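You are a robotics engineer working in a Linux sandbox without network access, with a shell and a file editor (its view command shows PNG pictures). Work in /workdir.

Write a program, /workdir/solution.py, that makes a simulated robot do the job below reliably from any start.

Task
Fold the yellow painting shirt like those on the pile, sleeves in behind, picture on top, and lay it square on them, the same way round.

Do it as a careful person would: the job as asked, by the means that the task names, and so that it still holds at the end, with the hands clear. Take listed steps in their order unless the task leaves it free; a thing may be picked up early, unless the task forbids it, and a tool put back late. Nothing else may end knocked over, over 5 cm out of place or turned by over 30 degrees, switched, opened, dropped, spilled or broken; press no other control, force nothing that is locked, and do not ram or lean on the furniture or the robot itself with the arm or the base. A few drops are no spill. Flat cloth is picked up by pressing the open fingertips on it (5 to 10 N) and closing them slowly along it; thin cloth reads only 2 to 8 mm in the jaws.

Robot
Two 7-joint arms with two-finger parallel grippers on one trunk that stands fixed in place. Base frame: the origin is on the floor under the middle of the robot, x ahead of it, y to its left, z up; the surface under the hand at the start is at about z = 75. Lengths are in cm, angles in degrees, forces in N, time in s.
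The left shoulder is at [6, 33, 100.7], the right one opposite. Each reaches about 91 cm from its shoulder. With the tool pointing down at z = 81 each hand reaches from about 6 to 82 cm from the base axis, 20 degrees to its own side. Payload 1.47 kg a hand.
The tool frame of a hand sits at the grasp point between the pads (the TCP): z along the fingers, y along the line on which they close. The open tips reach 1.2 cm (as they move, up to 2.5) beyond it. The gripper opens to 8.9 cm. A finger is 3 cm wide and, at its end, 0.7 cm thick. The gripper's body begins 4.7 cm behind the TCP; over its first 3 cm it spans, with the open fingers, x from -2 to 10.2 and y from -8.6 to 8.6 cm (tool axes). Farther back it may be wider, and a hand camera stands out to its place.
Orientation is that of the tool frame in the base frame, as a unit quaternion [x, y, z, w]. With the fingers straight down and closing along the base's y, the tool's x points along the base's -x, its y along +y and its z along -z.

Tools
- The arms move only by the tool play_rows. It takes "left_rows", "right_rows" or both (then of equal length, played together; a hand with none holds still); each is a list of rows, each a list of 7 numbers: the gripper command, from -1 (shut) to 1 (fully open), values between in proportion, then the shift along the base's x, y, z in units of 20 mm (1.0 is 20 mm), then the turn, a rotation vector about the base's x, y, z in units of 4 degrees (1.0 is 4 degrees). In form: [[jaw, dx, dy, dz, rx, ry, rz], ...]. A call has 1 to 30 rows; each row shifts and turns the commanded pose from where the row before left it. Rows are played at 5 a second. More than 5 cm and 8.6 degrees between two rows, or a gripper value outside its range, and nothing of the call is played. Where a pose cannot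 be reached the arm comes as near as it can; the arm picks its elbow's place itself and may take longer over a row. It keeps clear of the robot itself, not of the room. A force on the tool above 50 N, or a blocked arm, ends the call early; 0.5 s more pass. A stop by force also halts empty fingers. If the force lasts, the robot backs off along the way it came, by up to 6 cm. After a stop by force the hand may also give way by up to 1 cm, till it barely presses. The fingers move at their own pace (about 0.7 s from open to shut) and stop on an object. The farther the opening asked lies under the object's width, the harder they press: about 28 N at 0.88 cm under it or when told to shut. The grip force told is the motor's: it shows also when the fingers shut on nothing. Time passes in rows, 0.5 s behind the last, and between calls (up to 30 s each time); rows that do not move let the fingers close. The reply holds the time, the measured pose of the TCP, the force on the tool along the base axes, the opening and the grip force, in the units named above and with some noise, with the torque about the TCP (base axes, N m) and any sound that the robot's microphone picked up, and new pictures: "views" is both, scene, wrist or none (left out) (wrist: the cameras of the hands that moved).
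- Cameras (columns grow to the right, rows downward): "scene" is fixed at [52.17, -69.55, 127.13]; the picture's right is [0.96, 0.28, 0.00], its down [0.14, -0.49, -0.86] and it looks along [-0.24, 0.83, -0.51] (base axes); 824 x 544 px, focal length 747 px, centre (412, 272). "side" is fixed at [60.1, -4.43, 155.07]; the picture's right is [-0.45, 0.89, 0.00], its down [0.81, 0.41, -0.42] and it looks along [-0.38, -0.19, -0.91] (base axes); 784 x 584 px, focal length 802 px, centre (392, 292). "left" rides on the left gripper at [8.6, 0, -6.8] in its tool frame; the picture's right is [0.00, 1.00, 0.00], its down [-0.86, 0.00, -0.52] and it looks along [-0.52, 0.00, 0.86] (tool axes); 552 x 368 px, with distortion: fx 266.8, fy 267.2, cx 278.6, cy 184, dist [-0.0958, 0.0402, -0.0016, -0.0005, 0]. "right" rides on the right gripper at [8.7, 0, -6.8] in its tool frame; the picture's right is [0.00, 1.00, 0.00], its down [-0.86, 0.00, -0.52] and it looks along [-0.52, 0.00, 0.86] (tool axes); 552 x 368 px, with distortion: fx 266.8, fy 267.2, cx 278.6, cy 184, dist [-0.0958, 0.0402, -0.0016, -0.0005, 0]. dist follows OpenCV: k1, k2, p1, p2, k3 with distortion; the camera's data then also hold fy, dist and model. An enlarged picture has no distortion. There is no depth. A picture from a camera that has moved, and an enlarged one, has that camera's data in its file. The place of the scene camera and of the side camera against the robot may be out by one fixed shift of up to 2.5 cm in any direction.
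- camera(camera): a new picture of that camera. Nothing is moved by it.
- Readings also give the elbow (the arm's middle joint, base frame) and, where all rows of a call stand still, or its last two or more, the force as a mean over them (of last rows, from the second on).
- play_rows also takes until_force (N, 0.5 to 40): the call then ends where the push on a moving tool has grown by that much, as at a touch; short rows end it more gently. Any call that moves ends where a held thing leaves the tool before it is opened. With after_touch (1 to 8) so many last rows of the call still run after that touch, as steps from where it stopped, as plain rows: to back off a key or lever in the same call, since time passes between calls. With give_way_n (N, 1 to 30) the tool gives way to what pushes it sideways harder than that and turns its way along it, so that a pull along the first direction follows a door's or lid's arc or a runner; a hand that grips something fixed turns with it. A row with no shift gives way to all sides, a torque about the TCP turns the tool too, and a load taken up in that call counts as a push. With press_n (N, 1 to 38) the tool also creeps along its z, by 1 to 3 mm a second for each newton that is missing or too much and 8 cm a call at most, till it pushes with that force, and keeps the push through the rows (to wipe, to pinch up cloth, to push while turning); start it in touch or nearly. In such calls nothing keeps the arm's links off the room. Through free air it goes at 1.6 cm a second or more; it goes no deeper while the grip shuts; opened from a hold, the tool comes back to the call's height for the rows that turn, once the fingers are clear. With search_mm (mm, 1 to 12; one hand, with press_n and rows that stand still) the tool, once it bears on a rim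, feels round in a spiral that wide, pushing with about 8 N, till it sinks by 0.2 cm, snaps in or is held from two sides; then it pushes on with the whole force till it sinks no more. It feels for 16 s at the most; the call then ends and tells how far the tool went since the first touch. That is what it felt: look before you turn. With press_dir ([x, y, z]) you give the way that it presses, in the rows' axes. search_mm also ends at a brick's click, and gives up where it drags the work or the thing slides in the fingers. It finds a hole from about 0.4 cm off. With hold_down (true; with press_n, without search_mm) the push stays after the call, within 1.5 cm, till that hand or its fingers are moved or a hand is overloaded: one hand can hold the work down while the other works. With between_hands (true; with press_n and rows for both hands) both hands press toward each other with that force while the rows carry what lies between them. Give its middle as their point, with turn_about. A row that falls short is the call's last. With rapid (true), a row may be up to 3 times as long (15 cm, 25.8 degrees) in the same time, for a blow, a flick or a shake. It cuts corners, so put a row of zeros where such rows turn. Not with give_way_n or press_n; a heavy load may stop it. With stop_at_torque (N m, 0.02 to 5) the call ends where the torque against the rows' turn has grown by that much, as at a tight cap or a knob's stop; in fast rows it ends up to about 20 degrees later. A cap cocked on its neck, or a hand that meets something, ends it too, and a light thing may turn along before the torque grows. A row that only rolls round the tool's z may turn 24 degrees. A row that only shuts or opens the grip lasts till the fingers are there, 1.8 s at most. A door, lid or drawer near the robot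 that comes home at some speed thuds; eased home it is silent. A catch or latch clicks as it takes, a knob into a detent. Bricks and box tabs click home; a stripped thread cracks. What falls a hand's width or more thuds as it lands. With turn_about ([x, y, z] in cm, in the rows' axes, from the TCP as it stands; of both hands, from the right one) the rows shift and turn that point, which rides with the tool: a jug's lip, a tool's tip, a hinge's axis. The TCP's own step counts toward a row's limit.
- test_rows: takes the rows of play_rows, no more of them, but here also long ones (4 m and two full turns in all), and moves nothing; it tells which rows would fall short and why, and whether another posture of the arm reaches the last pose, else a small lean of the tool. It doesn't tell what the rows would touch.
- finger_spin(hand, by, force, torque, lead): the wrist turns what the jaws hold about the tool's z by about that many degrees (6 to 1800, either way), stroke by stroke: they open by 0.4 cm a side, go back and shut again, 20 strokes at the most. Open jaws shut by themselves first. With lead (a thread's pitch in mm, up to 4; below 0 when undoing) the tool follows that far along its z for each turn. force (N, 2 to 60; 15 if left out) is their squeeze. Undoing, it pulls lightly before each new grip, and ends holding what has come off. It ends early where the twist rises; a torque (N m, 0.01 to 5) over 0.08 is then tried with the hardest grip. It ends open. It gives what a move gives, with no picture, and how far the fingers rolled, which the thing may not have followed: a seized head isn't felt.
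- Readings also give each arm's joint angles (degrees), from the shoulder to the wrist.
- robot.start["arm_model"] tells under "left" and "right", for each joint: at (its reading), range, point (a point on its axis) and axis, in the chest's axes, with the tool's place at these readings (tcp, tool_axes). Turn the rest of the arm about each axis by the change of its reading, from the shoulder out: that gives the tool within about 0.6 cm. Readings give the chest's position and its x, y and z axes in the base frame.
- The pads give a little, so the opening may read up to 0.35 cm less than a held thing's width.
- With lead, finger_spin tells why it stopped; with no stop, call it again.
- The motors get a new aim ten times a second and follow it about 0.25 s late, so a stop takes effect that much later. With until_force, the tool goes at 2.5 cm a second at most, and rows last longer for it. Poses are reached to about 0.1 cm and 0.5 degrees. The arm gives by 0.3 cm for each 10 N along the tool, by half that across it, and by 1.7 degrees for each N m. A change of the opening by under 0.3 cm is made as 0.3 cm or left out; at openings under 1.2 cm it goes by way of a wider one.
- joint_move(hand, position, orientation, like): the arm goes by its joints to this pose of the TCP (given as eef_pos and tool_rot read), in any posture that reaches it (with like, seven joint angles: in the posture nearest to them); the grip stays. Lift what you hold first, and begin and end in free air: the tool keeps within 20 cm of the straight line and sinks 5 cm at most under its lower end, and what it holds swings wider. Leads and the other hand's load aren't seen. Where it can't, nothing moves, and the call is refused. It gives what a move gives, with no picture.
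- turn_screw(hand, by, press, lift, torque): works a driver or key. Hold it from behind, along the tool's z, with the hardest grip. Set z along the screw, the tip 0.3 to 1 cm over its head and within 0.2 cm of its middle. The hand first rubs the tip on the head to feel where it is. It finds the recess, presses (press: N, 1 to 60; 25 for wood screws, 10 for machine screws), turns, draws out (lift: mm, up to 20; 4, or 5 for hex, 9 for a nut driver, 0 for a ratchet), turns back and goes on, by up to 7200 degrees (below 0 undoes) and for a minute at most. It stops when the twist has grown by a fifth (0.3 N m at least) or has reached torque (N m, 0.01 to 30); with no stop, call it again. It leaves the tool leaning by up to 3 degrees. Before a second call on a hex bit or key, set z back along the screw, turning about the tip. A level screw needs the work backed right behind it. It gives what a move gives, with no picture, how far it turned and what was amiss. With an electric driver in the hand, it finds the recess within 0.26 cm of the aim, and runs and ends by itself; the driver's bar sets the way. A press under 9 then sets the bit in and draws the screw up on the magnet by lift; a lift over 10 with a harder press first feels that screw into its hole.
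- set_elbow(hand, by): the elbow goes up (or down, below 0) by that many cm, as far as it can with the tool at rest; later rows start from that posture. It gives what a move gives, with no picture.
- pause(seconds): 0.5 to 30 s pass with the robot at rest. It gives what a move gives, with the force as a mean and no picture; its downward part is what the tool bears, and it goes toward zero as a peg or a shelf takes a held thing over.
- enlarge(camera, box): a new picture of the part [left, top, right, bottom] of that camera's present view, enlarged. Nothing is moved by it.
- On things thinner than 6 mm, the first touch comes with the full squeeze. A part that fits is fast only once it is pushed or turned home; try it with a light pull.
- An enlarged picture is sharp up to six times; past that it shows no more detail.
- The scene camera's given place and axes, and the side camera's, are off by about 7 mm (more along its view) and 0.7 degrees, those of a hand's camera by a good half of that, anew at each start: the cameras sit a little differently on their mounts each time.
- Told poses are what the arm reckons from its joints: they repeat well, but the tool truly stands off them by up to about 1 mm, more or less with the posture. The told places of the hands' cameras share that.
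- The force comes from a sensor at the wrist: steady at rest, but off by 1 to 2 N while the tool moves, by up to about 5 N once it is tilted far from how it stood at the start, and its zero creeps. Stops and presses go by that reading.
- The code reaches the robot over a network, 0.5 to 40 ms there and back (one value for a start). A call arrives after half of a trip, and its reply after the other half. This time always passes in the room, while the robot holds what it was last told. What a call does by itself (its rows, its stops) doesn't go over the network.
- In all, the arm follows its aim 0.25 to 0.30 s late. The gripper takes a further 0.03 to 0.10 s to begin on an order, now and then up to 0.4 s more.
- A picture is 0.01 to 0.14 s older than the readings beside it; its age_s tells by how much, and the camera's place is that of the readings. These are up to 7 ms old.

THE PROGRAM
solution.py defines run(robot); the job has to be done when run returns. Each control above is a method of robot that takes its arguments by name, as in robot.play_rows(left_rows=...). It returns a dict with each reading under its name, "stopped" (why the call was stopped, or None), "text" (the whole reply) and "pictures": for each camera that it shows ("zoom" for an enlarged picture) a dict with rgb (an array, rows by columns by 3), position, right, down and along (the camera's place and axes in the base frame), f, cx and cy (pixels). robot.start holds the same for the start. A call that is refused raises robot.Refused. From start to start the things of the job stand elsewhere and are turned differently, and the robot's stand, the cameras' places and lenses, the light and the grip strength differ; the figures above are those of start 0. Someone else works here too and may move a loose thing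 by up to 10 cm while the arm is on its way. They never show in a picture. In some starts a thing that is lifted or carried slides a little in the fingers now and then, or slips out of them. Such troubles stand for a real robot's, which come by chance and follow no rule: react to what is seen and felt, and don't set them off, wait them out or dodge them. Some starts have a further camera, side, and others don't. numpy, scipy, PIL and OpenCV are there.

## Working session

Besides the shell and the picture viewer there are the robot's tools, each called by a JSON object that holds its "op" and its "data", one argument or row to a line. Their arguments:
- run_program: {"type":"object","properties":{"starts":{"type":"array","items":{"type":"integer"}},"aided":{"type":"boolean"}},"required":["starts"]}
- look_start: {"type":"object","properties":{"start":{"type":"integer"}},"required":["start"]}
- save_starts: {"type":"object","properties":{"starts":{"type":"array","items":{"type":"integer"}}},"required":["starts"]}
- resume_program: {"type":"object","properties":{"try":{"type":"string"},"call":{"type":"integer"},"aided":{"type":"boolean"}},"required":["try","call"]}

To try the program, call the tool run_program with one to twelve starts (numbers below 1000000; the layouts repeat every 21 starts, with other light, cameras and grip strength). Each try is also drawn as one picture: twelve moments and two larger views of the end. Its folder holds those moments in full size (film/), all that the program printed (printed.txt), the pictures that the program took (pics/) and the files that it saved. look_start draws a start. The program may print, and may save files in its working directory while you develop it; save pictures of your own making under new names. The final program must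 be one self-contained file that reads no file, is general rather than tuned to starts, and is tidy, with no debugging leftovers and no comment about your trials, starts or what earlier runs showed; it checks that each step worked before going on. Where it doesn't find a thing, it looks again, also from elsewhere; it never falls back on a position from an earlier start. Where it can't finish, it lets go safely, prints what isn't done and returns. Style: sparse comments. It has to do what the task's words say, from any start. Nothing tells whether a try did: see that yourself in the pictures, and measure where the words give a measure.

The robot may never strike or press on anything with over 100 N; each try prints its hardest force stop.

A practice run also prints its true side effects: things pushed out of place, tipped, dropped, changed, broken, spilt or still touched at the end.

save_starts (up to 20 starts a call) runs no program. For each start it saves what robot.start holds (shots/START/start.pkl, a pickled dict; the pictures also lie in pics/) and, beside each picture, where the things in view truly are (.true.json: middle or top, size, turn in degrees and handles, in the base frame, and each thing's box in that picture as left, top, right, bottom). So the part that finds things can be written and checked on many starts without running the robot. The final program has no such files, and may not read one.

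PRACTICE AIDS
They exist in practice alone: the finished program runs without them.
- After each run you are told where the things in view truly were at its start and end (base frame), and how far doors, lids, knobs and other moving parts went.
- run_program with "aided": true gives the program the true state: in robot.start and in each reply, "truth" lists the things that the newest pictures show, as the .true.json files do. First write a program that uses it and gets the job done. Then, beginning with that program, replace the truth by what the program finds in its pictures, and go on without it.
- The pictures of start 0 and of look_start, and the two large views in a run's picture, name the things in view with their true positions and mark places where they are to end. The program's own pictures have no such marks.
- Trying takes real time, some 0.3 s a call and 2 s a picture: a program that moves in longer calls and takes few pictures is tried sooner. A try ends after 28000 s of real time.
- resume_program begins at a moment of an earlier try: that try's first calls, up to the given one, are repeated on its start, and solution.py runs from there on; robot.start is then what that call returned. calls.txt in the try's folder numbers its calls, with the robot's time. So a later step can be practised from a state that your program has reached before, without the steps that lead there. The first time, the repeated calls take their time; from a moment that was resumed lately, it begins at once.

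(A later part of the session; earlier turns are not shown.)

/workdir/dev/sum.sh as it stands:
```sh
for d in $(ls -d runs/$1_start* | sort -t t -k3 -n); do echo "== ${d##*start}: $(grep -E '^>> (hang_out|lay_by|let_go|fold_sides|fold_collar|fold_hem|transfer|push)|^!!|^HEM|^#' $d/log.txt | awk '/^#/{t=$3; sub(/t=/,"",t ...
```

View /workdir/pics/a.png

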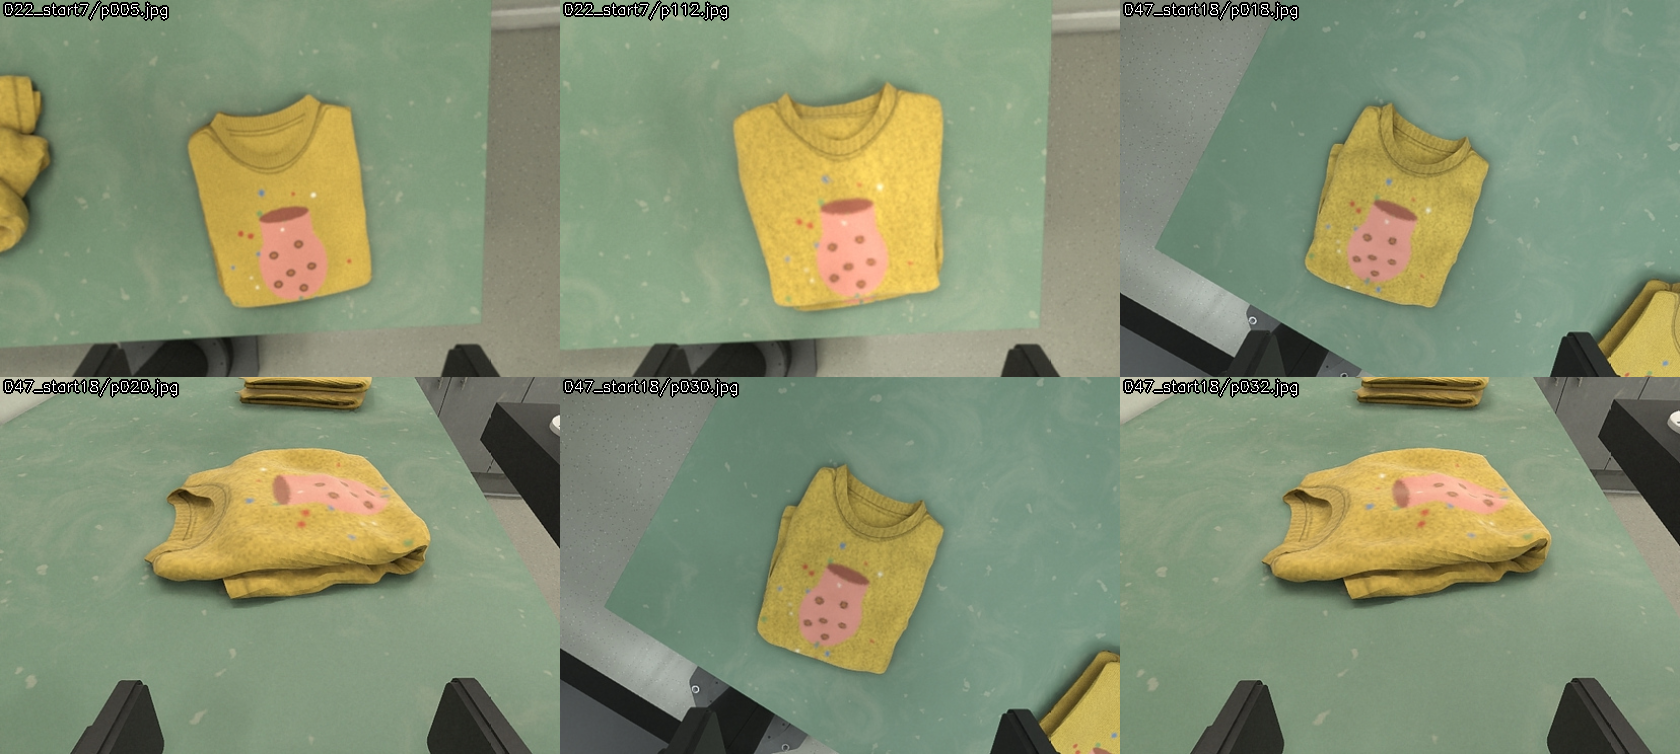

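```bash
cd /workdir; sh dev/sum.sh 022; grep -h STRIP runs/022_*/log.txt | cut -c1-170; grep -h -A1 "^HEM F" runs/022_*/log.txt | grep -v "^--" | paste - - | sed -E 's/,\[0. 0.\]\)//; s/area [0-9]+ //' | awk '$0 !~ /pink [1-9][0-9]/' | cut -c1-160
```

```text
== 2: [-] hang_out [-] hang_out [c] sleeves [H] hem [Hu] hem [H*] shoulders [H*] fold_sides@191 fold_collar_over push transfer push T=326
== 5: [-] hang_out [cu] sleeves [H] hem [-] hang_out [H] hem [H] hem [H*] shoulders [H] hem [H] shoulders [H*] fold_sides@265 fold_collar_over push transfer push T=380
== 7: [-] hang_out [Hu] hem [Hu*] hem [Hu] hem [H*] shoulders [H*] fold_sides@147 fold_collar_over push transfer T=245
== 9: [-] hang_out [Hu] hem [Hu*] hem [Hu] hem [H] shoulders [H*] fold_sides@143 fold_collar_over push transfer push push push T=286
== 10: push [-] hang_out [-u] hang_out [-u] hang_out !pinch:cloth let_go [-] hang_out [cu] sleeves [-u] hang_out [cu] sleeves [c] sleeves [H] hem [H] hem [H*] shoulders T=381
== 11: [-] hang_out [c] sleeves [H] hem [H] hem [H] shoulders [H*] fold_sides@149 fold_collar_over push transfer push T=287
== 13: [-] hang_out [Hu] hem [Hu] hem [Hu] hem [H*] shoulders [H] hem [H] shoulders [H*] fold_sides@184 fold_collar_over push transfer push push push T=337
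== 14: push [-] hang_out [H] hem [Hu] hem [H*] shoulders [H*] fold_sides@145 fold_collar_over !fold_collar_over:fingers let_go push T=225
== 15: [-] hang_out [Hu] hem [Hu*] hem [Hu] hem [H*] shoulders [H*] fold_sides@144 fold_collar_over push transfer push T=277
== 17: [-] hang_out [H] hem [Hu] hem [H*] shoulders [H*] fold_sides@127 fold_collar_over push transfer push push push T=279
== 18: [-] hang_out [Hu] hem [Hu*] hem [Hu] hem [H*] shoulders [H*] fold_sides@147 fold_collar_over push transfer push T=276
== 19: [-] hang_out [Hu] hem [Hu] hem [Hu] hem [H*] shoulders [H*] fold_sides@143 fold_collar_over !pinch:cloth let_go T=213
STRIP 2:-8.1/8.5 6:-8.7/8.5 10:-8.9/8.1 14:-9.1/7.5 18:-9.1/7.3 22:-8.9/7.1 26:-8.7/7.3 30:-8.3/8.1 34:-8.1/8.1 38:-7.9/7.9 u -0.5 43.1
STRIP 2:-8.3/8.7 6:-8.8/9.0 10:-8.9/9.5 14:-8.8/9.2 18:-8.9/9.1 22:-8.8/8.8 26:-8.5/8.5 30:-8.2/8.4 34:-8.3/8.3 38:-8.2/8.4 u -0.1 43.6
STRIP 2:-7.8/8.4 6:-8.0/8.8 10:-8.1/8.7 14:-8.1/9.1 18:-8.1/9.3 22:-8.1/9.3 26:-7.9/9.3 30:-8.0/9.4 34:-8.2/9.4 38:-7.8/9.2 u -0.7 43.2
STRIP 2:-7.8/8.8 6:-8.1/9.1 10:-8.4/9.2 14:-8.5/9.2 18:-8.3/9.3 22:-8.2/9.4 26:-8.1/9.2 30:-7.9/9.1 34:-7.8/9.0 38:-7.7/9.2 u 0.2 43.9
STRIP 2:-7.9/9.5 6:-7.8/9.2 10:-7.9/9.6 14:-8.1/9.4 18:-8.3/9.5 22:-8.4/9.5 26:-8.4/9.5 30:-8.6/9.3 34:-9.1/9.2 38:-8.8/9.1 u -0.3 43.7
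STRIP 2:-8.1/8.1 6:-8.3/9.1 10:-8.3/9.1 14:-8.1/8.9 18:-8.0/9.4 22:-7.8/9.4 26:-7.8/9.6 30:-7.8/9.6 34:-7.8/9.4 38:-7.5/9.5 u -0.4 42.5
STRIP 2:-7.9/8.3 6:-8.1/8.7 10:-8.1/9.5 14:-8.2/9.8 18:-8.2/10.0 22:-8.0/10.0 26:-7.9/9.8 30:-7.7/9.7 34:-7.9/9.5 38:-7.7/8.9 u -0.3 43.4
STRIP 2:-8.9/9.1 6:-8.7/9.5 10:-8.7/9.5 14:-8.7/9.3 18:-8.7/9.1 22:-8.4/9.0 26:-8.2/8.8 30:-8.2/9.0 34:-8.2/9.0 38:-8.2/8.8 u -0.3 42.9
STRIP 2:-8.0/8.4 6:-8.3/8.4 10:-8.7/7.9 14:-8.9/7.9 18:-8.9/7.9 22:-8.9/7.9 26:-8.5/8.1 30:-8.4/8.4 34:-8.2/8.6 38:-8.0/8.8 u -0.4 43.1
STRIP 2:-8.6/8.2 6:-8.9/8.5 10:-9.1/8.5 14:-8.9/8.7 18:-8.8/8.8 22:-8.8/9.0 26:-8.3/8.9 30:-8.3/8.9 34:-8.5/8.9 38:-8.4/9.0 u -0.1 42.7
STRIP 2:-9.1/9.1 6:-8.7/10.1 10:-8.8/10.0 14:-9.0/9.0 18:-9.2/7.8 22:-9.1/7.5 26:-8.9/6.9 30:-8.9/7.1 34:-8.8/7.6 38:-8.4/8.6 u 0.1 42.2
HEM F([41.5 16. ],-4 H pink 0 flat False	    ((15.7,15.9,15.8,15.6,15.3,22.3,27.0,28.4),(15.9,15.6,15.7,15.5,15.2,21.2,28.7,29.7))
HEM F([54.5  6.3],86 H pink 0 flat False	    ((15.7,15.5,15.4,15.4,15.3,16.4,40.8,39.4),(15.7,15.6,15.1,14.9,14.2,17.8,39.8,36.8))
HEM F([82.3 13.4],182 H pink 0 flat True	    ((15.0,15.0,15.6,16.0,16.1,23.1,43.9,41.5),(15.1,15.1,15.4,15.6,15.6,20.2,44.1,41.3))
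HEM F([37.1 18. ],-8 H pink 0 flat False	    ((15.8,15.5,15.1,14.8,14.3,21.2,28.2,28.3),(15.7,15.5,15.3,14.7,14.1,18.7,30.5,31.1))
HEM F([49.1  5.3],91 H pink 0 flat False	    ((15.6,15.4,15.1,15.1,14.8,17.6,39.4,35.9),(14.8,15.0,15.3,15.3,15.0,18.6,37.8,36.0))
HEM F([76.5 15.5],178 H pink 0 flat False	    ((14.9,15.4,15.6,15.7,15.8,18.3,43.5,40.8),(14.7,15.0,15.3,15.6,15.6,18.2,43.4,40.6))
HEM F([74.3 14.9],177 H pink 0 flat True	    ((15.1,15.9,16.1,16.3,16.6,21.2,42.1,39.9),(15.8,15.8,15.7,15.6,15.3,19.6,42.4,39.9))
HEM F([74.2  1.3],182 H pink 0 flat True	    ((16.2,16.1,16.1,16.4,16.7,21.9,44.7,42.6),(16.1,16.0,16.1,16.0,16.1,23.9,45.0,42.3))
HEM F([72.8  0.3],178 H pink 0 flat False	    ((15.4,16.2,16.5,16.8,17.3,18.7,40.8,40.3),(16.0,16.1,15.9,15.8,15.5,19.9,42.1,39.7))
HEM F([75.4  1.2],187 H pink 0 flat False	    ((15.9,15.7,15.9,16.1,16.4,18.1,43.6,41.9),(15.4,15.8,16.1,16.2,16.3,21.0,43.6,41.6))
HEM F([74.6  0.7],179 H pink 0 flat True	    ((15.6,16.0,16.5,16.7,17.0,20.1,43.4,42.1),(15.8,15.8,15.7,15.5,15.4,19.6,44.1,41.6))
HEM F([50.3  0.6],10 H pink 6 flat False	    ((15.9,15.8,15.6,15.6,16.2,21.1,26.1,28.2),(15.8,15.6,15.7,16.0,20.5,21.0,23.7,24.2))
HEM F([86.6  0.3],180 H pink 0 flat True	    ((15.5,15.7,15.7,15.9,15.9,23.4,43.7,41.5),(15.7,15.7,15.7,15.5,15.5,21.2,43.1,40.7))
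HEM F([84.7  1.5],179 H pink 0 flat True	    ((15.1,15.3,15.8,16.2,16.6,22.1,42.6,40.6),(15.3,15.3,15.2,15.2,15.2,19.0,42.5,39.6))
HEM F([71.5  0. ],179 H pink 0 flat True	    ((15.7,15.8,15.8,16.1,16.2,24.8,44.3,42.0),(15.9,15.7,15.8,15.9,15.8,19.1,44.0,41.5))
HEM F([70.7  0.2],179 H pink 0 flat True	    ((15.7,15.7,16.0,16.1,16.3,20.1,43.4,41.3),(15.7,15.9,15.8,15.8,15.9,19.2,43.3,40.0))
HEM F([34.6  1.7],-8 H pink 0 flat False	    ((15.8,15.9,15.8,16.0,16.3,22.7,34.9,32.3),(15.7,16.0,15.8,15.9,15.6,18.4,36.1,37.0))
HEM F([71.6 -0.2],176 H pink 0 flat True	    ((15.7,16.0,16.1,16.3,16.6,21.2,42.6,40.9),(16.0,16.2,16.1,16.0,16.1,18.9,42.9,40.1))
HEM F([71.   2.1],183 H pink 0 flat True	    ((16.0,16.0,16.1,16.1,16.3,20.3,43.7,41.9),(15.8,15.9,15.9,16.0,16.0,21.4,43.1,40.2))
HEM F([77.6 -5.6],180 H pink 0 flat True	    ((15.8,15.8,15.8,15.9,15.9,19.9,43.5,41.1),(16.0,15.8,15.8,15.9,15.9,19.5,43.7,40.9))
HEM F([74.8 -3. ],182 H pink 0 flat True	    ((15.7,15.4,15.3,15.5,15.6,23.9,42.4,40.8),(15.7,15.6,15.6,15.5,15.2,18.3,41.9,40.0))
HEM F([70.1 -0.8],181 H pink 0 flat True	    ((15.9,15.9,15.8,16.0,16.0,20.4,43.8,41.7),(15.7,15.9,16.0,16.0,15.8,20.0,44.0,41.5))
HEM F([70.9  0.6],179 H pink 0 flat True	    ((16.0,15.5,15.3,14.8,14.6,21.5,43.4,42.0),(15.8,15.5,15.5,15.4,15.4,19.3,43.9,41.4))
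HEM F([ 40.9 -14.2],3 H pink 0 flat False	    ((16.0,15.8,15.8,15.7,15.5,21.5,28.6,29.7),(15.7,15.9,15.9,15.7,15.5,22.5,30.0,30.1))
HEM F([ 80.8 -10.1],181 H pink 0 flat True	    ((16.0,15.9,15.8,15.9,15.8,24.2,43.4,40.9),(15.6,15.7,15.8,16.1,16.2,21.5,43.5,41.3))
HEM F([ 79.6 -10.2],179 H pink 0 flat True	    ((16.0,15.8,15.9,16.1,16.2,22.7,43.1,40.7),(15.8,16.0,15.9,16.1,16.0,21.1,43.3,40.3))
HEM F([35.5 -5.9],-2 H pink 0 flat False	    ((16.1,16.1,16.0,15.8,16.0,22.4,28.0,29.1),(16.0,16.0,16.0,16.1,15.9,22.0,28.3,30.1))
HEM F([40.3 -8.8],7 H pink 0 flat False	    ((15.3,15.1,15.6,15.8,17.2,19.9,24.1,25.9),(15.4,15.5,15.8,15.9,20.8,21.8,24.0,24.5))
HEM F([48.6  3.1],-89 H pink 0 flat False	    ((15.6,15.7,15.8,15.7,15.2,21.7,39.8,36.1),(15.4,15.4,15.5,15.2,15.8,23.3,39.6,37.8))
HEM F([71.3  0.4],180 H pink 0 flat True	    ((14.8,15.4,15.8,15.9,16.1,20.1,43.7,41.5),(15.2,15.2,15.2,15.5,15.5,20.1,43.8,41.0))
HEM F([68.3  1.4],184 H pink 0 flat False	    ((15.1,15.9,15.8,15.5,15.4,22.6,40.6,39.1),(15.2,15.6,15.5,15.6,15.9,21.1,40.2,37.9))
HEM F([70.7  0.1],175 H pink 0 flat False	    ((14.7,15.2,15.5,15.4,15.3,19.8,42.0,39.1),(14.7,15.2,15.4,15.7,16.2,19.3,40.8,38.5))
HEM F([69.9  0.2],178 H pink 0 flat True	    ((15.9,15.7,15.9,16.1,16.0,24.5,43.1,40.7),(15.7,15.7,15.8,15.8,15.8,20.2,42.7,40.2))
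HEM F([76.2  2.6],182 H pink 0 flat True	    ((16.0,16.0,15.9,15.9,16.0,20.5,43.3,41.0),(15.9,15.8,16.0,15.9,16.1,24.1,43.5,40.9))
HEM F([74.9  3.1],179 H pink 0 flat True	    ((15.5,15.6,16.1,16.4,16.7,19.8,42.3,40.2),(16.1,16.0,15.7,15.6,15.7,22.8,42.4,39.9))
HEM F([72.3  1.9],181 H pink 0 flat False	    ((15.8,15.8,15.9,16.0,16.1,24.7,43.1,41.0),(15.8,15.7,15.7,15.6,15.5,18.2,43.1,40.4))
HEM F([69.5  0.8],180 H pink 0 flat True	    ((15.4,15.8,16.0,16.2,16.2,18.3,42.1,39.5),(15.6,15.6,15.8,15.8,15.8,19.0,42.1,39.3))
```

```bash
cd /workdir; for s in 9 13 17 2 5 11 15 18 10 14; do echo == $s; grep -E "^>> (push|transfer|return_pile)|^<< find_pile" runs/022_start$s/log.txt | cut -c1-170; done
```

```text
== 9
<< find_pile True F([ 45.  -37.3],-11,[22.4 18.5]) [([44.8, -38.0, 78.1], -12.0), ([45.8, -38.1, 76.0], -15.0)]
<< find_pile True F([ 45.  -37.2],-12,[22.4 18.5]) [([44.8, -38.0, 78.1], -12.0), ([45.8, -38.1, 76.0], -15.0)]
>> push call 103 ((90,7,8))
<< find_pile True F([ 45.7 -29.9],0,[22.4 18.2]) [([45.6, -30.5, 78.1], -1.0), ([46.5, -30.6, 76.0], -3.0)]
>> transfer call 111 (F([63.9  0.3],3,[22.8 21.6]),F([ 45.7 -29.9],0,[22.4 18.2]),79.2)
<< find_pile True F([ 45.9 -30.1],4,[24.5 22.9]) [([45.6, -30.5, 78.1], -1.0), ([46.5, -30.6, 76.0], -3.0)]
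>> return_pile call 120 (2.0)
>> push call 120 ((-90,7,-16),2.0)
<< find_pile True F([ 45.7 -34.7],-9,[24.3 23.2]) [([45.3, -35.0, 78.1], -13.0), ([46.1, -35.4, 76.0], -15.0)]
>> push call 126 ((-90,3,-4),2.0)
<< find_pile True F([ 45.5 -35.1],-9,[24.5 23.1]) [([45.2, -35.3, 78.1], -14.0), ([46.0, -35.7, 76.0], -16.0)]
>> push call 132 ((-90,2,-4),2.0)
<< find_pile True F([ 45.5 -35. ],-9,[24.4 23.1]) [([45.2, -35.3, 78.1], -14.0), ([46.0, -35.7, 76.0], -16.0)]
== 13
<< find_pile True F([ 62.1 -42.6],31,[22.2 18.4]) [([62.3, -43.4, 78.1], 30.0), ([62.9, -42.9, 76.0], 28.0)]
<< find_pile True F([ 62.1 -42.7],31,[22.2 18.3]) [([62.3, -43.4, 78.1], 30.0), ([62.9, -42.9, 76.0], 28.0)]
>> push call 119 ((90,13,0))
<< find_pile True F([ 54.6 -31.3],35,[22.1 18.3]) [([55.0, -31.9, 78.1], 34.0), ([55.6, -31.6, 76.0], 33.0)]
>> transfer call 127 (F([61.3  0.2],0,[21.4 20.2]),F([ 54.6 -31.3],35,[22.1 18.3]),79.3)
<< find_pile True F([ 55.2 -31.1],38,[22.7 22.1]) [([55.0, -31.9, 78.1], 34.0), ([55.6, -31.6, 76.0], 33.0)]
>> return_pile call 136 (2.0)
>> push call 136 ((-90,13,-8),2.0)
<< find_pile True F([ 61.5 -39.7],31,[22.5 22.1]) [([61.1, -40.7, 78.1], 28.0), ([61.9, -40.5, 76.0], 27.0)]
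>> push call 142 ((-90,3,0),2.0)
<< find_pile True F([ 61.9 -40.2],33,[22.6 22. ]) [([61.5, -41.0, 78.1], 29.0), ([62.2, -40.8, 76.0], 28.0)]
>> push call 148 ((-90,2,-4),2.0)
<< find_pile True F([ 61.8 -40.2],33,[22.5 22. ]) [([61.5, -41.0, 78.1], 29.0), ([62.2, -40.8, 76.0], 28.0)]
== 17
<< find_pile True F([ 48.5 -42.7],9,[22.8 18.7]) [([48.2, -43.4, 78.1], 8.0), ([49.4, -42.4, 76.0], 5.0)]
<< find_pile True F([ 48.5 -42.7],8,[22.7 18.8]) [([48.2, -43.4, 78.1], 8.0), ([49.4, -42.4, 76.0], 5.0)]
>> push call 95 ((90,10,0))
<< find_pile True F([ 46.6 -32.6],11,[22.6 18.7]) [([46.5, -33.3, 78.1], 10.0), ([47.5, -32.4, 76.0], 9.0)]
>> transfer call 103 (F([64.   1.5],5,[22.9 20.6]),F([ 46.6 -32.6],11,[22.6 18.7]),79.2)
<< find_pile True F([ 46.  -31.6],17,[23.5 22. ]) [([46.5, -33.3, 78.1], 10.0), ([47.5, -32.4, 76.0], 9.0)]
>> return_pile call 112 (2.0)
>> push call 112 ((-90,11,-8),2.0)
<< find_pile True F([ 48.9 -38.7],10,[23.4 22. ]) [([48.7, -40.9, 78.1], 7.0), ([49.7, -40.0, 76.0], 6.0)]
>> push call 118 ((-90,4,0),2.0)
<< find_pile True F([ 48.7 -39.8],14,[23.5 21.6]) [([48.9, -41.4, 78.1], 8.0), ([49.8, -40.3, 76.0], 7.0)]
>> push call 124 ((-90,3,-4),2.0)
<< find_pile True F([ 48.9 -39.7],11,[23.3 21.8]) [([48.9, -41.6, 78.1], 8.0), ([49.9, -40.6, 76.0], 6.0)]
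== 2
<< find_pile True F([ 53.3 -51.8],9,[22.2 18.3]) [([53.4, -51.9, 78.1], 8.0), ([54.5, -50.9, 76.0], 5.0)]
<< find_pile True F([ 53.3 -51.7],8,[22.2 18.3]) [([53.4, -51.9, 78.1], 8.0), ([54.5, -50.9, 76.0], 5.0)]
>> push call 120 ((90,19,8))
<< find_pile True F([ 49.4 -33.3],18,[22.1 18.2]) [([49.6, -33.4, 78.1], 17.0), ([50.5, -32.8, 76.0], 17.0)]
>> transfer call 128 (F([66.6 -9.3],-10,[22.1 20.5]),F([ 49.4 -33.3],18,[22.1 18.2]),79.2)
<< find_pile True F([ 49.8 -33.5],16,[22.3 21.3]) [([49.6, -33.4, 78.1], 17.0), ([50.5, -32.8, 76.0], 17.0)]
>> return_pile call 137 (2.0)
>> push call 137 ((-90,19,-8),2.0)
<< find_pile True F([ 53.4 -50.7],5,[22.3 21.4]) [([53.0, -50.6, 78.1], 7.0), ([54.1, -50.0, 76.0], 6.0)]
== 5
<< find_pile True F([ 41.9 -52.1],13,[22.6 18.6]) [([41.9, -52.3, 78.1], 13.0), ([42.9, -51.0, 76.0], 11.0)]
<< find_pile True F([ 42.  -52.1],14,[22.7 18.5]) [([41.9, -52.3, 78.1], 13.0), ([42.9, -51.0, 76.0], 11.0)]
>> push call 152 ((90,12,0))
<< find_pile True F([ 38.6 -40.7],18,[22.6 18.5]) [([38.6, -40.9, 78.1], 16.0), ([39.7, -40.2, 76.0], 16.0)]
>> transfer call 160 (F([64.6  1.6],6,[22.8 18.3]),F([ 38.6 -40.7],18,[22.6 18.5]),79.2)
<< find_pile True F([ 39.8 -41.1],17,[23.6 19.1]) [([38.6, -40.9, 78.1], 16.0), ([39.7, -40.2, 76.0], 16.0)]
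>> return_pile call 169 (2.0)
>> push call 169 ((-90,11,-4),2.0)
== 11
<< find_pile True F([ 62.7 -22.8],-15,[22.2 18.3]) [([62.6, -22.8, 78.1], -16.0), ([63.5, -22.7, 76.0], -18.0)]
<< find_pile True F([ 62.8 -22.9],-15,[22.3 18.3]) [([62.6, -22.8, 78.1], -16.0), ([63.5, -22.7, 76.0], -18.0)]
>> push call 107 ((90,10,24))
<< find_pile True F([ 62.6 -13. ],12,[22.  18.3]) [([62.6, -13.0, 78.1], 12.0), ([63.6, -12.2, 76.0], 10.0)]
>> transfer call 117 (F([62.4 16. ],3,[20.4 20.3]),F([ 62.6 -13. ],12,[22.  18.3]),79.3)
<< find_pile True F([ 63.3 -12.6],14,[22.6 21.4]) [([62.6, -13.0, 78.1], 12.0), ([63.6, -12.2, 76.0], 10.0)]
>> return_pile call 126 (2.0)
>> push call 126 ((-90,11,-28),2.0)
<< find_pile True F([ 62.9 -21.2],-13,[22.5 21.5]) [([62.0, -21.3, 78.1], -15.0), ([62.7, -21.8, 76.0], -16.0)]
== 15
<< find_pile True F([ 54.7 -41.2],20,[22.6 18.7]) [([55.1, -41.5, 78.1], 20.0), ([56.0, -40.6, 76.0], 17.0)]
<< find_pile True F([ 54.8 -41.2],20,[22.8 18.7]) [([55.1, -41.5, 78.1], 20.0), ([56.0, -40.6, 76.0], 17.0)]
>> push call 103 ((90,9,0))
<< find_pile True F([ 51.2 -32.9],24,[22.6 18.6]) [([51.7, -33.0, 78.1], 23.0), ([52.4, -32.7, 76.0], 22.0)]
>> transfer call 111 (F([63.8 -0.2],3,[23.9 19.4]),F([ 51.2 -32.9],24,[22.6 18.6]),79.2)
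<< find_pile True F([ 51.9 -33.2],26,[23.6 21.7]) [([51.7, -33.0, 78.1], 23.0), ([52.4, -32.7, 76.0], 22.0)]
>> return_pile call 122 (2.0)
>> push call 122 ((-90,9,-8),2.0)
<< find_pile True F([ 54.9 -40.2],19,[23.7 21.7]) [([54.7, -40.1, 78.1], 16.0), ([55.6, -39.4, 76.0], 15.0)]
== 18
<< find_pile True F([ 50.  -45.8],-2,[22.2 18.1]) [([50.5, -45.3, 78.1], -2.0), ([51.5, -45.2, 76.0], -5.0)]
<< find_pile True F([ 50.  -45.7],-3,[22.1 18.2]) [([50.5, -45.3, 78.1], -3.0), ([51.5, -45.2, 76.0], -5.0)]
>> push call 103 ((90,18,4))
<< find_pile True F([ 50.4 -28.4],2,[21.9 18.3]) [([50.7, -27.9, 78.1], 2.0), ([51.8, -27.6, 76.0], 2.0)]
>> transfer call 111 (F([62.2 -4.5],9,[20.5 19.4]),F([ 50.4 -28.4],2,[21.9 18.3]),79.2)
<< find_pile True F([ 50.6 -28.2],-1,[22.  21.5]) [([50.7, -27.9, 78.1], 2.0), ([51.8, -27.6, 76.0], 2.0)]
>> return_pile call 122 (2.0)
>> push call 122 ((-90,18,0),2.0)
<< find_pile True F([ 49.6 -45. ],-6,[21.9 21.5]) [([49.8, -44.8, 78.1], -4.0), ([50.6, -45.2, 76.0], -4.0)]
== 10
<< find_pile True F([ 53.2 -12.4],-26,[22.4 18.6]) [([53.3, -13.2, 78.1], -24.0), ([54.2, -12.8, 76.0], -27.0)]
>> push call 8 ((-90,12,20))
<< find_pile True F([ 50.5 -23.4],-4,[22.5 18.5]) [([50.6, -24.0, 78.1], -6.0), ([51.5, -24.4, 76.0], -8.0)]
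== 14
<< find_pile True F([ 62.8 -31.3],18,[22.3 18.4]) [([63.0, -31.0, 78.1], 17.0), ([63.9, -29.9, 76.0], 15.0)]
>> push call 8 ((-90,4,0))
<< find_pile True F([ 64.2 -35.5],18,[22.3 18.4]) [([64.4, -35.2, 78.1], 18.0), ([65.4, -34.2, 76.0], 16.0)]
>> return_pile call 99 (2.0)
>> push call 99 ((90,4,0),2.0)
<< find_pile True F([ 62.8 -32.3],22,[21.2 17.5]) [([63.1, -31.9, 78.1], 21.0), ([63.9, -31.5, 76.0], 20.0)]
```

```bash
cd /workdir; grep -hE "^#.* pat |^>> pat" runs/046*/log.txt runs/047*/log.txt | cut -c1-120; grep -hE "^#.* (pinch|haul|release)|^>> (transfer|fold_hem)|find_folded F|LOOK" runs/047*/log.txt | sed -E 's/ J\[[^]]*\]//g' | cut -c1-230
```

```text
>> pat call 21 (F([47.3  1.7],17,[22.  18.6]),75.0)
#25 pat t=249.4(+2.2,8r) R=109 |l [49.8  0.4 82.9] e=0.0 F[-0.3 -0.3 -0.3] w=6.86 J[10,27,30,109,-18,48,66] 
#26 pat t=251.5(+2.1,8r) R=113 |l [48.6  4.3 83. ] e=0.1 F[-0.1  0.3 -0.1] w=6.86 J[4,22,32,116,-16,46,62] 
#27 pat t=254.2(+2.7,10r) R=118 |l [39.8 -2.7 82.9] e=0.1 F[ 0.3 -0.5 -0.1] w=6.86 J[13,18,34,122,-15,44,74] 
#28 pat t=256.4(+2.2,8r) R=122 |l [38.6  1.2 83. ] e=0.1 F[ 0.3 -0.6  0.1] w=6.86 J[7,12,38,130,-11,41,69] 
>> pat call 21 (F([50.6 -4.2],14,[23.3 19.3]),75.0)
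#23 pat t=249.7(+2.2,8r) R=105 |r [53.  -5.6 83. ] e=0.0 F[-0.4  0.3 -0.1] w=7.06 J[66,30,-39,109,24,50,0] 
#24 pat t=251.8(+2.1,8r) R=110 |r [52.  -1.7 82.9] e=0.0 F[-0.5  0.6  0.2] w=7.06 J[68,32,-38,106,24,51,4] 
#25 pat t=255.2(+3.4,10r) R=114 |r [42.9 -8.  83. ] e=0.2 F[-0.3  0.3  0.1] w=7.06 J[80,11,-46,132,12,41,11] 
#26 pat t=257.3(+2.1,8r) R=118 |r [41.8 -4.4 82.9] e=0.2 F[-0.4  0.3 -0.2] w=7.06 J[83,14,-44,130,14,41,14] 
LOOK v01_start call 2 corners=[[31.8,1.5,75.2],[34.1,-12.7,75.6],[75.6,-11.6,75.2],[74.9,4.6,75.8]] top_z=79.3 own_corners=[[73.2,-3.7,76.8],[73.9,-6.2,76.6],[43.2,-0.2,76.2],[41.2,-3.3,76.6]] lies_open=0.5 neck=[32.9,-3.9,75.2]
>> fold_hem_over call 2 (F([75.1 -4.7],181,[0. 0.]),..)
#4 pinch t=206.6(+1.3,3r) R=5 |l [74.2  2.3 78.4] e=0.1 F[-0.2 -0.1 -0.1] w=4.88 |r [ 74.4 -11.   78. ] e=0.1 F[-0.3  0.5  1.8] w=4.8 
#5 pinch t=208.8(+2.2,8r) R=12 |l [72.2  1.9 78.2] e=0.5 F[ 1.  -0.2  5.5] w=0.39 |r [ 72.3 -11.1  77.9] e=0.3 F[0.8 0.1 5.2] w=0.23 
#6 haul t=212.5(+3.7,16r) R=25 |l [34.7  1.3 79.8] e=0.7 F[ 0.3  0.  -0.1] w=0.39 |r [ 35.  -11.8  79.6] e=0.6 F[-0.8  0.  -0.1] w=0.23 
#7 release t=214.5(+2.0,6r) R=31 |l [31.4  1.3 89.5] e=0.1 F[ 0.1 -0.1 -0.7] w=2.61 |r [ 31.7 -11.9  89.2] e=0.1 F[-0.5  0.2  0. ] w=2.65 
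LOOK v02_fold_hem_over call 9 corners=[[32.0,2.3,76.1],[34.2,-12.8,75.4],[52.3,-12.7,77.2],[51.9,4.7,77.5]] top_z=80.0 own_corners=[[32.7,-4.0,75.4],[32.7,-8.5,77.9],[42.9,0.0,76.0],[41.1,-3.0,76.6]] lies_open=0.25 neck=[32.9,-4.0
<< find_folded F([43.  -4.9],182,[20.8 18.3]) F([ 50.  -45.8],-2,[22.2 18.1]) []
>> transfer call 9 (F([43.  -4.9],182,[20.8 18.3]),F([52.  -4.4],10,[0. 0.]),75.0)
#11 pinch t=221.2(+1.1,3r) R=37 |l [52.   2.3 78.2] e=0.1 F[0.3 0.4 2.2] w=5.58 |r [ 52.4 -11.6  78.3] e=0.1 F[-0.5  0.   0.8] w=5.66 
#12 pinch t=223.6(+2.4,9r) R=49 |l [49.5  2.1 78.3] e=0.3 F[ 2.2 -0.5  8. ] w=0.74 |r [ 50.  -11.5  78.2] e=0.4 F[ 1.6 -0.2  9.3] w=0.7 
#13 haul t=227.2(+3.6,11r) R=63 |l [ 53.8   2.4 100.8] e=0.8 F[-0.2 -0.9 -0.5] w=0.7 |r [ 54.3 -11.6 100.9] e=0.6 F[-0.5  0.7 -0.2] w=0.66 
#14 haul t=229.3(+2.1,4r) R=70 |l [ 62.5   4.5 101.5] e=0.1 F[-0.1 -0.8 -0.6] w=0.7 |r [ 65.   -9.4 101.4] e=0.0 F[-0.5  0.5 -0.2] w=0.66 
#15 haul t=233.2(+3.9,16r) R=86 |l [44.5  1.1 79.2] e=0.1 F[ 0.2 -0.2  1.4] w=0.7 |r [ 46.9 -12.6  79.2] e=0.1 F[-0.3  0.5  1. ] w=0.66 
#16 release t=236.2(+3.0,8r) R=94 |l [38.8  0.2 88.7] e=0.2 F[ 0.1 -0.2  0. ] w=2.61 |r [ 41.2 -13.6  88.7] e=0.1 F[-0.3  0.   0.3] w=2.57 
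LOOK v03_transfer call 18 corners=[[38.2,2.1,76.3],[42.2,-14.1,76.9],[61.4,-10.4,75.9],[59.1,5.9,76.3]] top_z=79.0 own_corners=[[55.7,1.3,75.4],[57.1,-8.0,75.2],[50.9,0.8,77.2],[52.7,-1.5,77.0]] lies_open=0.28 neck=[60.6,-1.7,75.2
<< find_folded F([50.6 -4.2],14,[23.3 19.3]) F([ 50.  -45.8],-2,[22.2 18.1]) []
LOOK v04_pat call 30 corners=[[38.2,2.1,76.3],[42.2,-14.2,76.9],[61.7,-10.5,75.9],[59.2,6.0,76.3]] top_z=78.9 own_corners=[[55.8,1.3,75.4],[57.1,-8.2,75.1],[50.8,0.8,76.5],[52.7,-1.5,76.4]] lies_open=0.28 neck=[60.9,-1.6,75.2]
<< find_folded F([50.7 -4.1],14,[23.4 19.4]) F([ 50.  -45.8],-2,[22.2 18.1]) []
```

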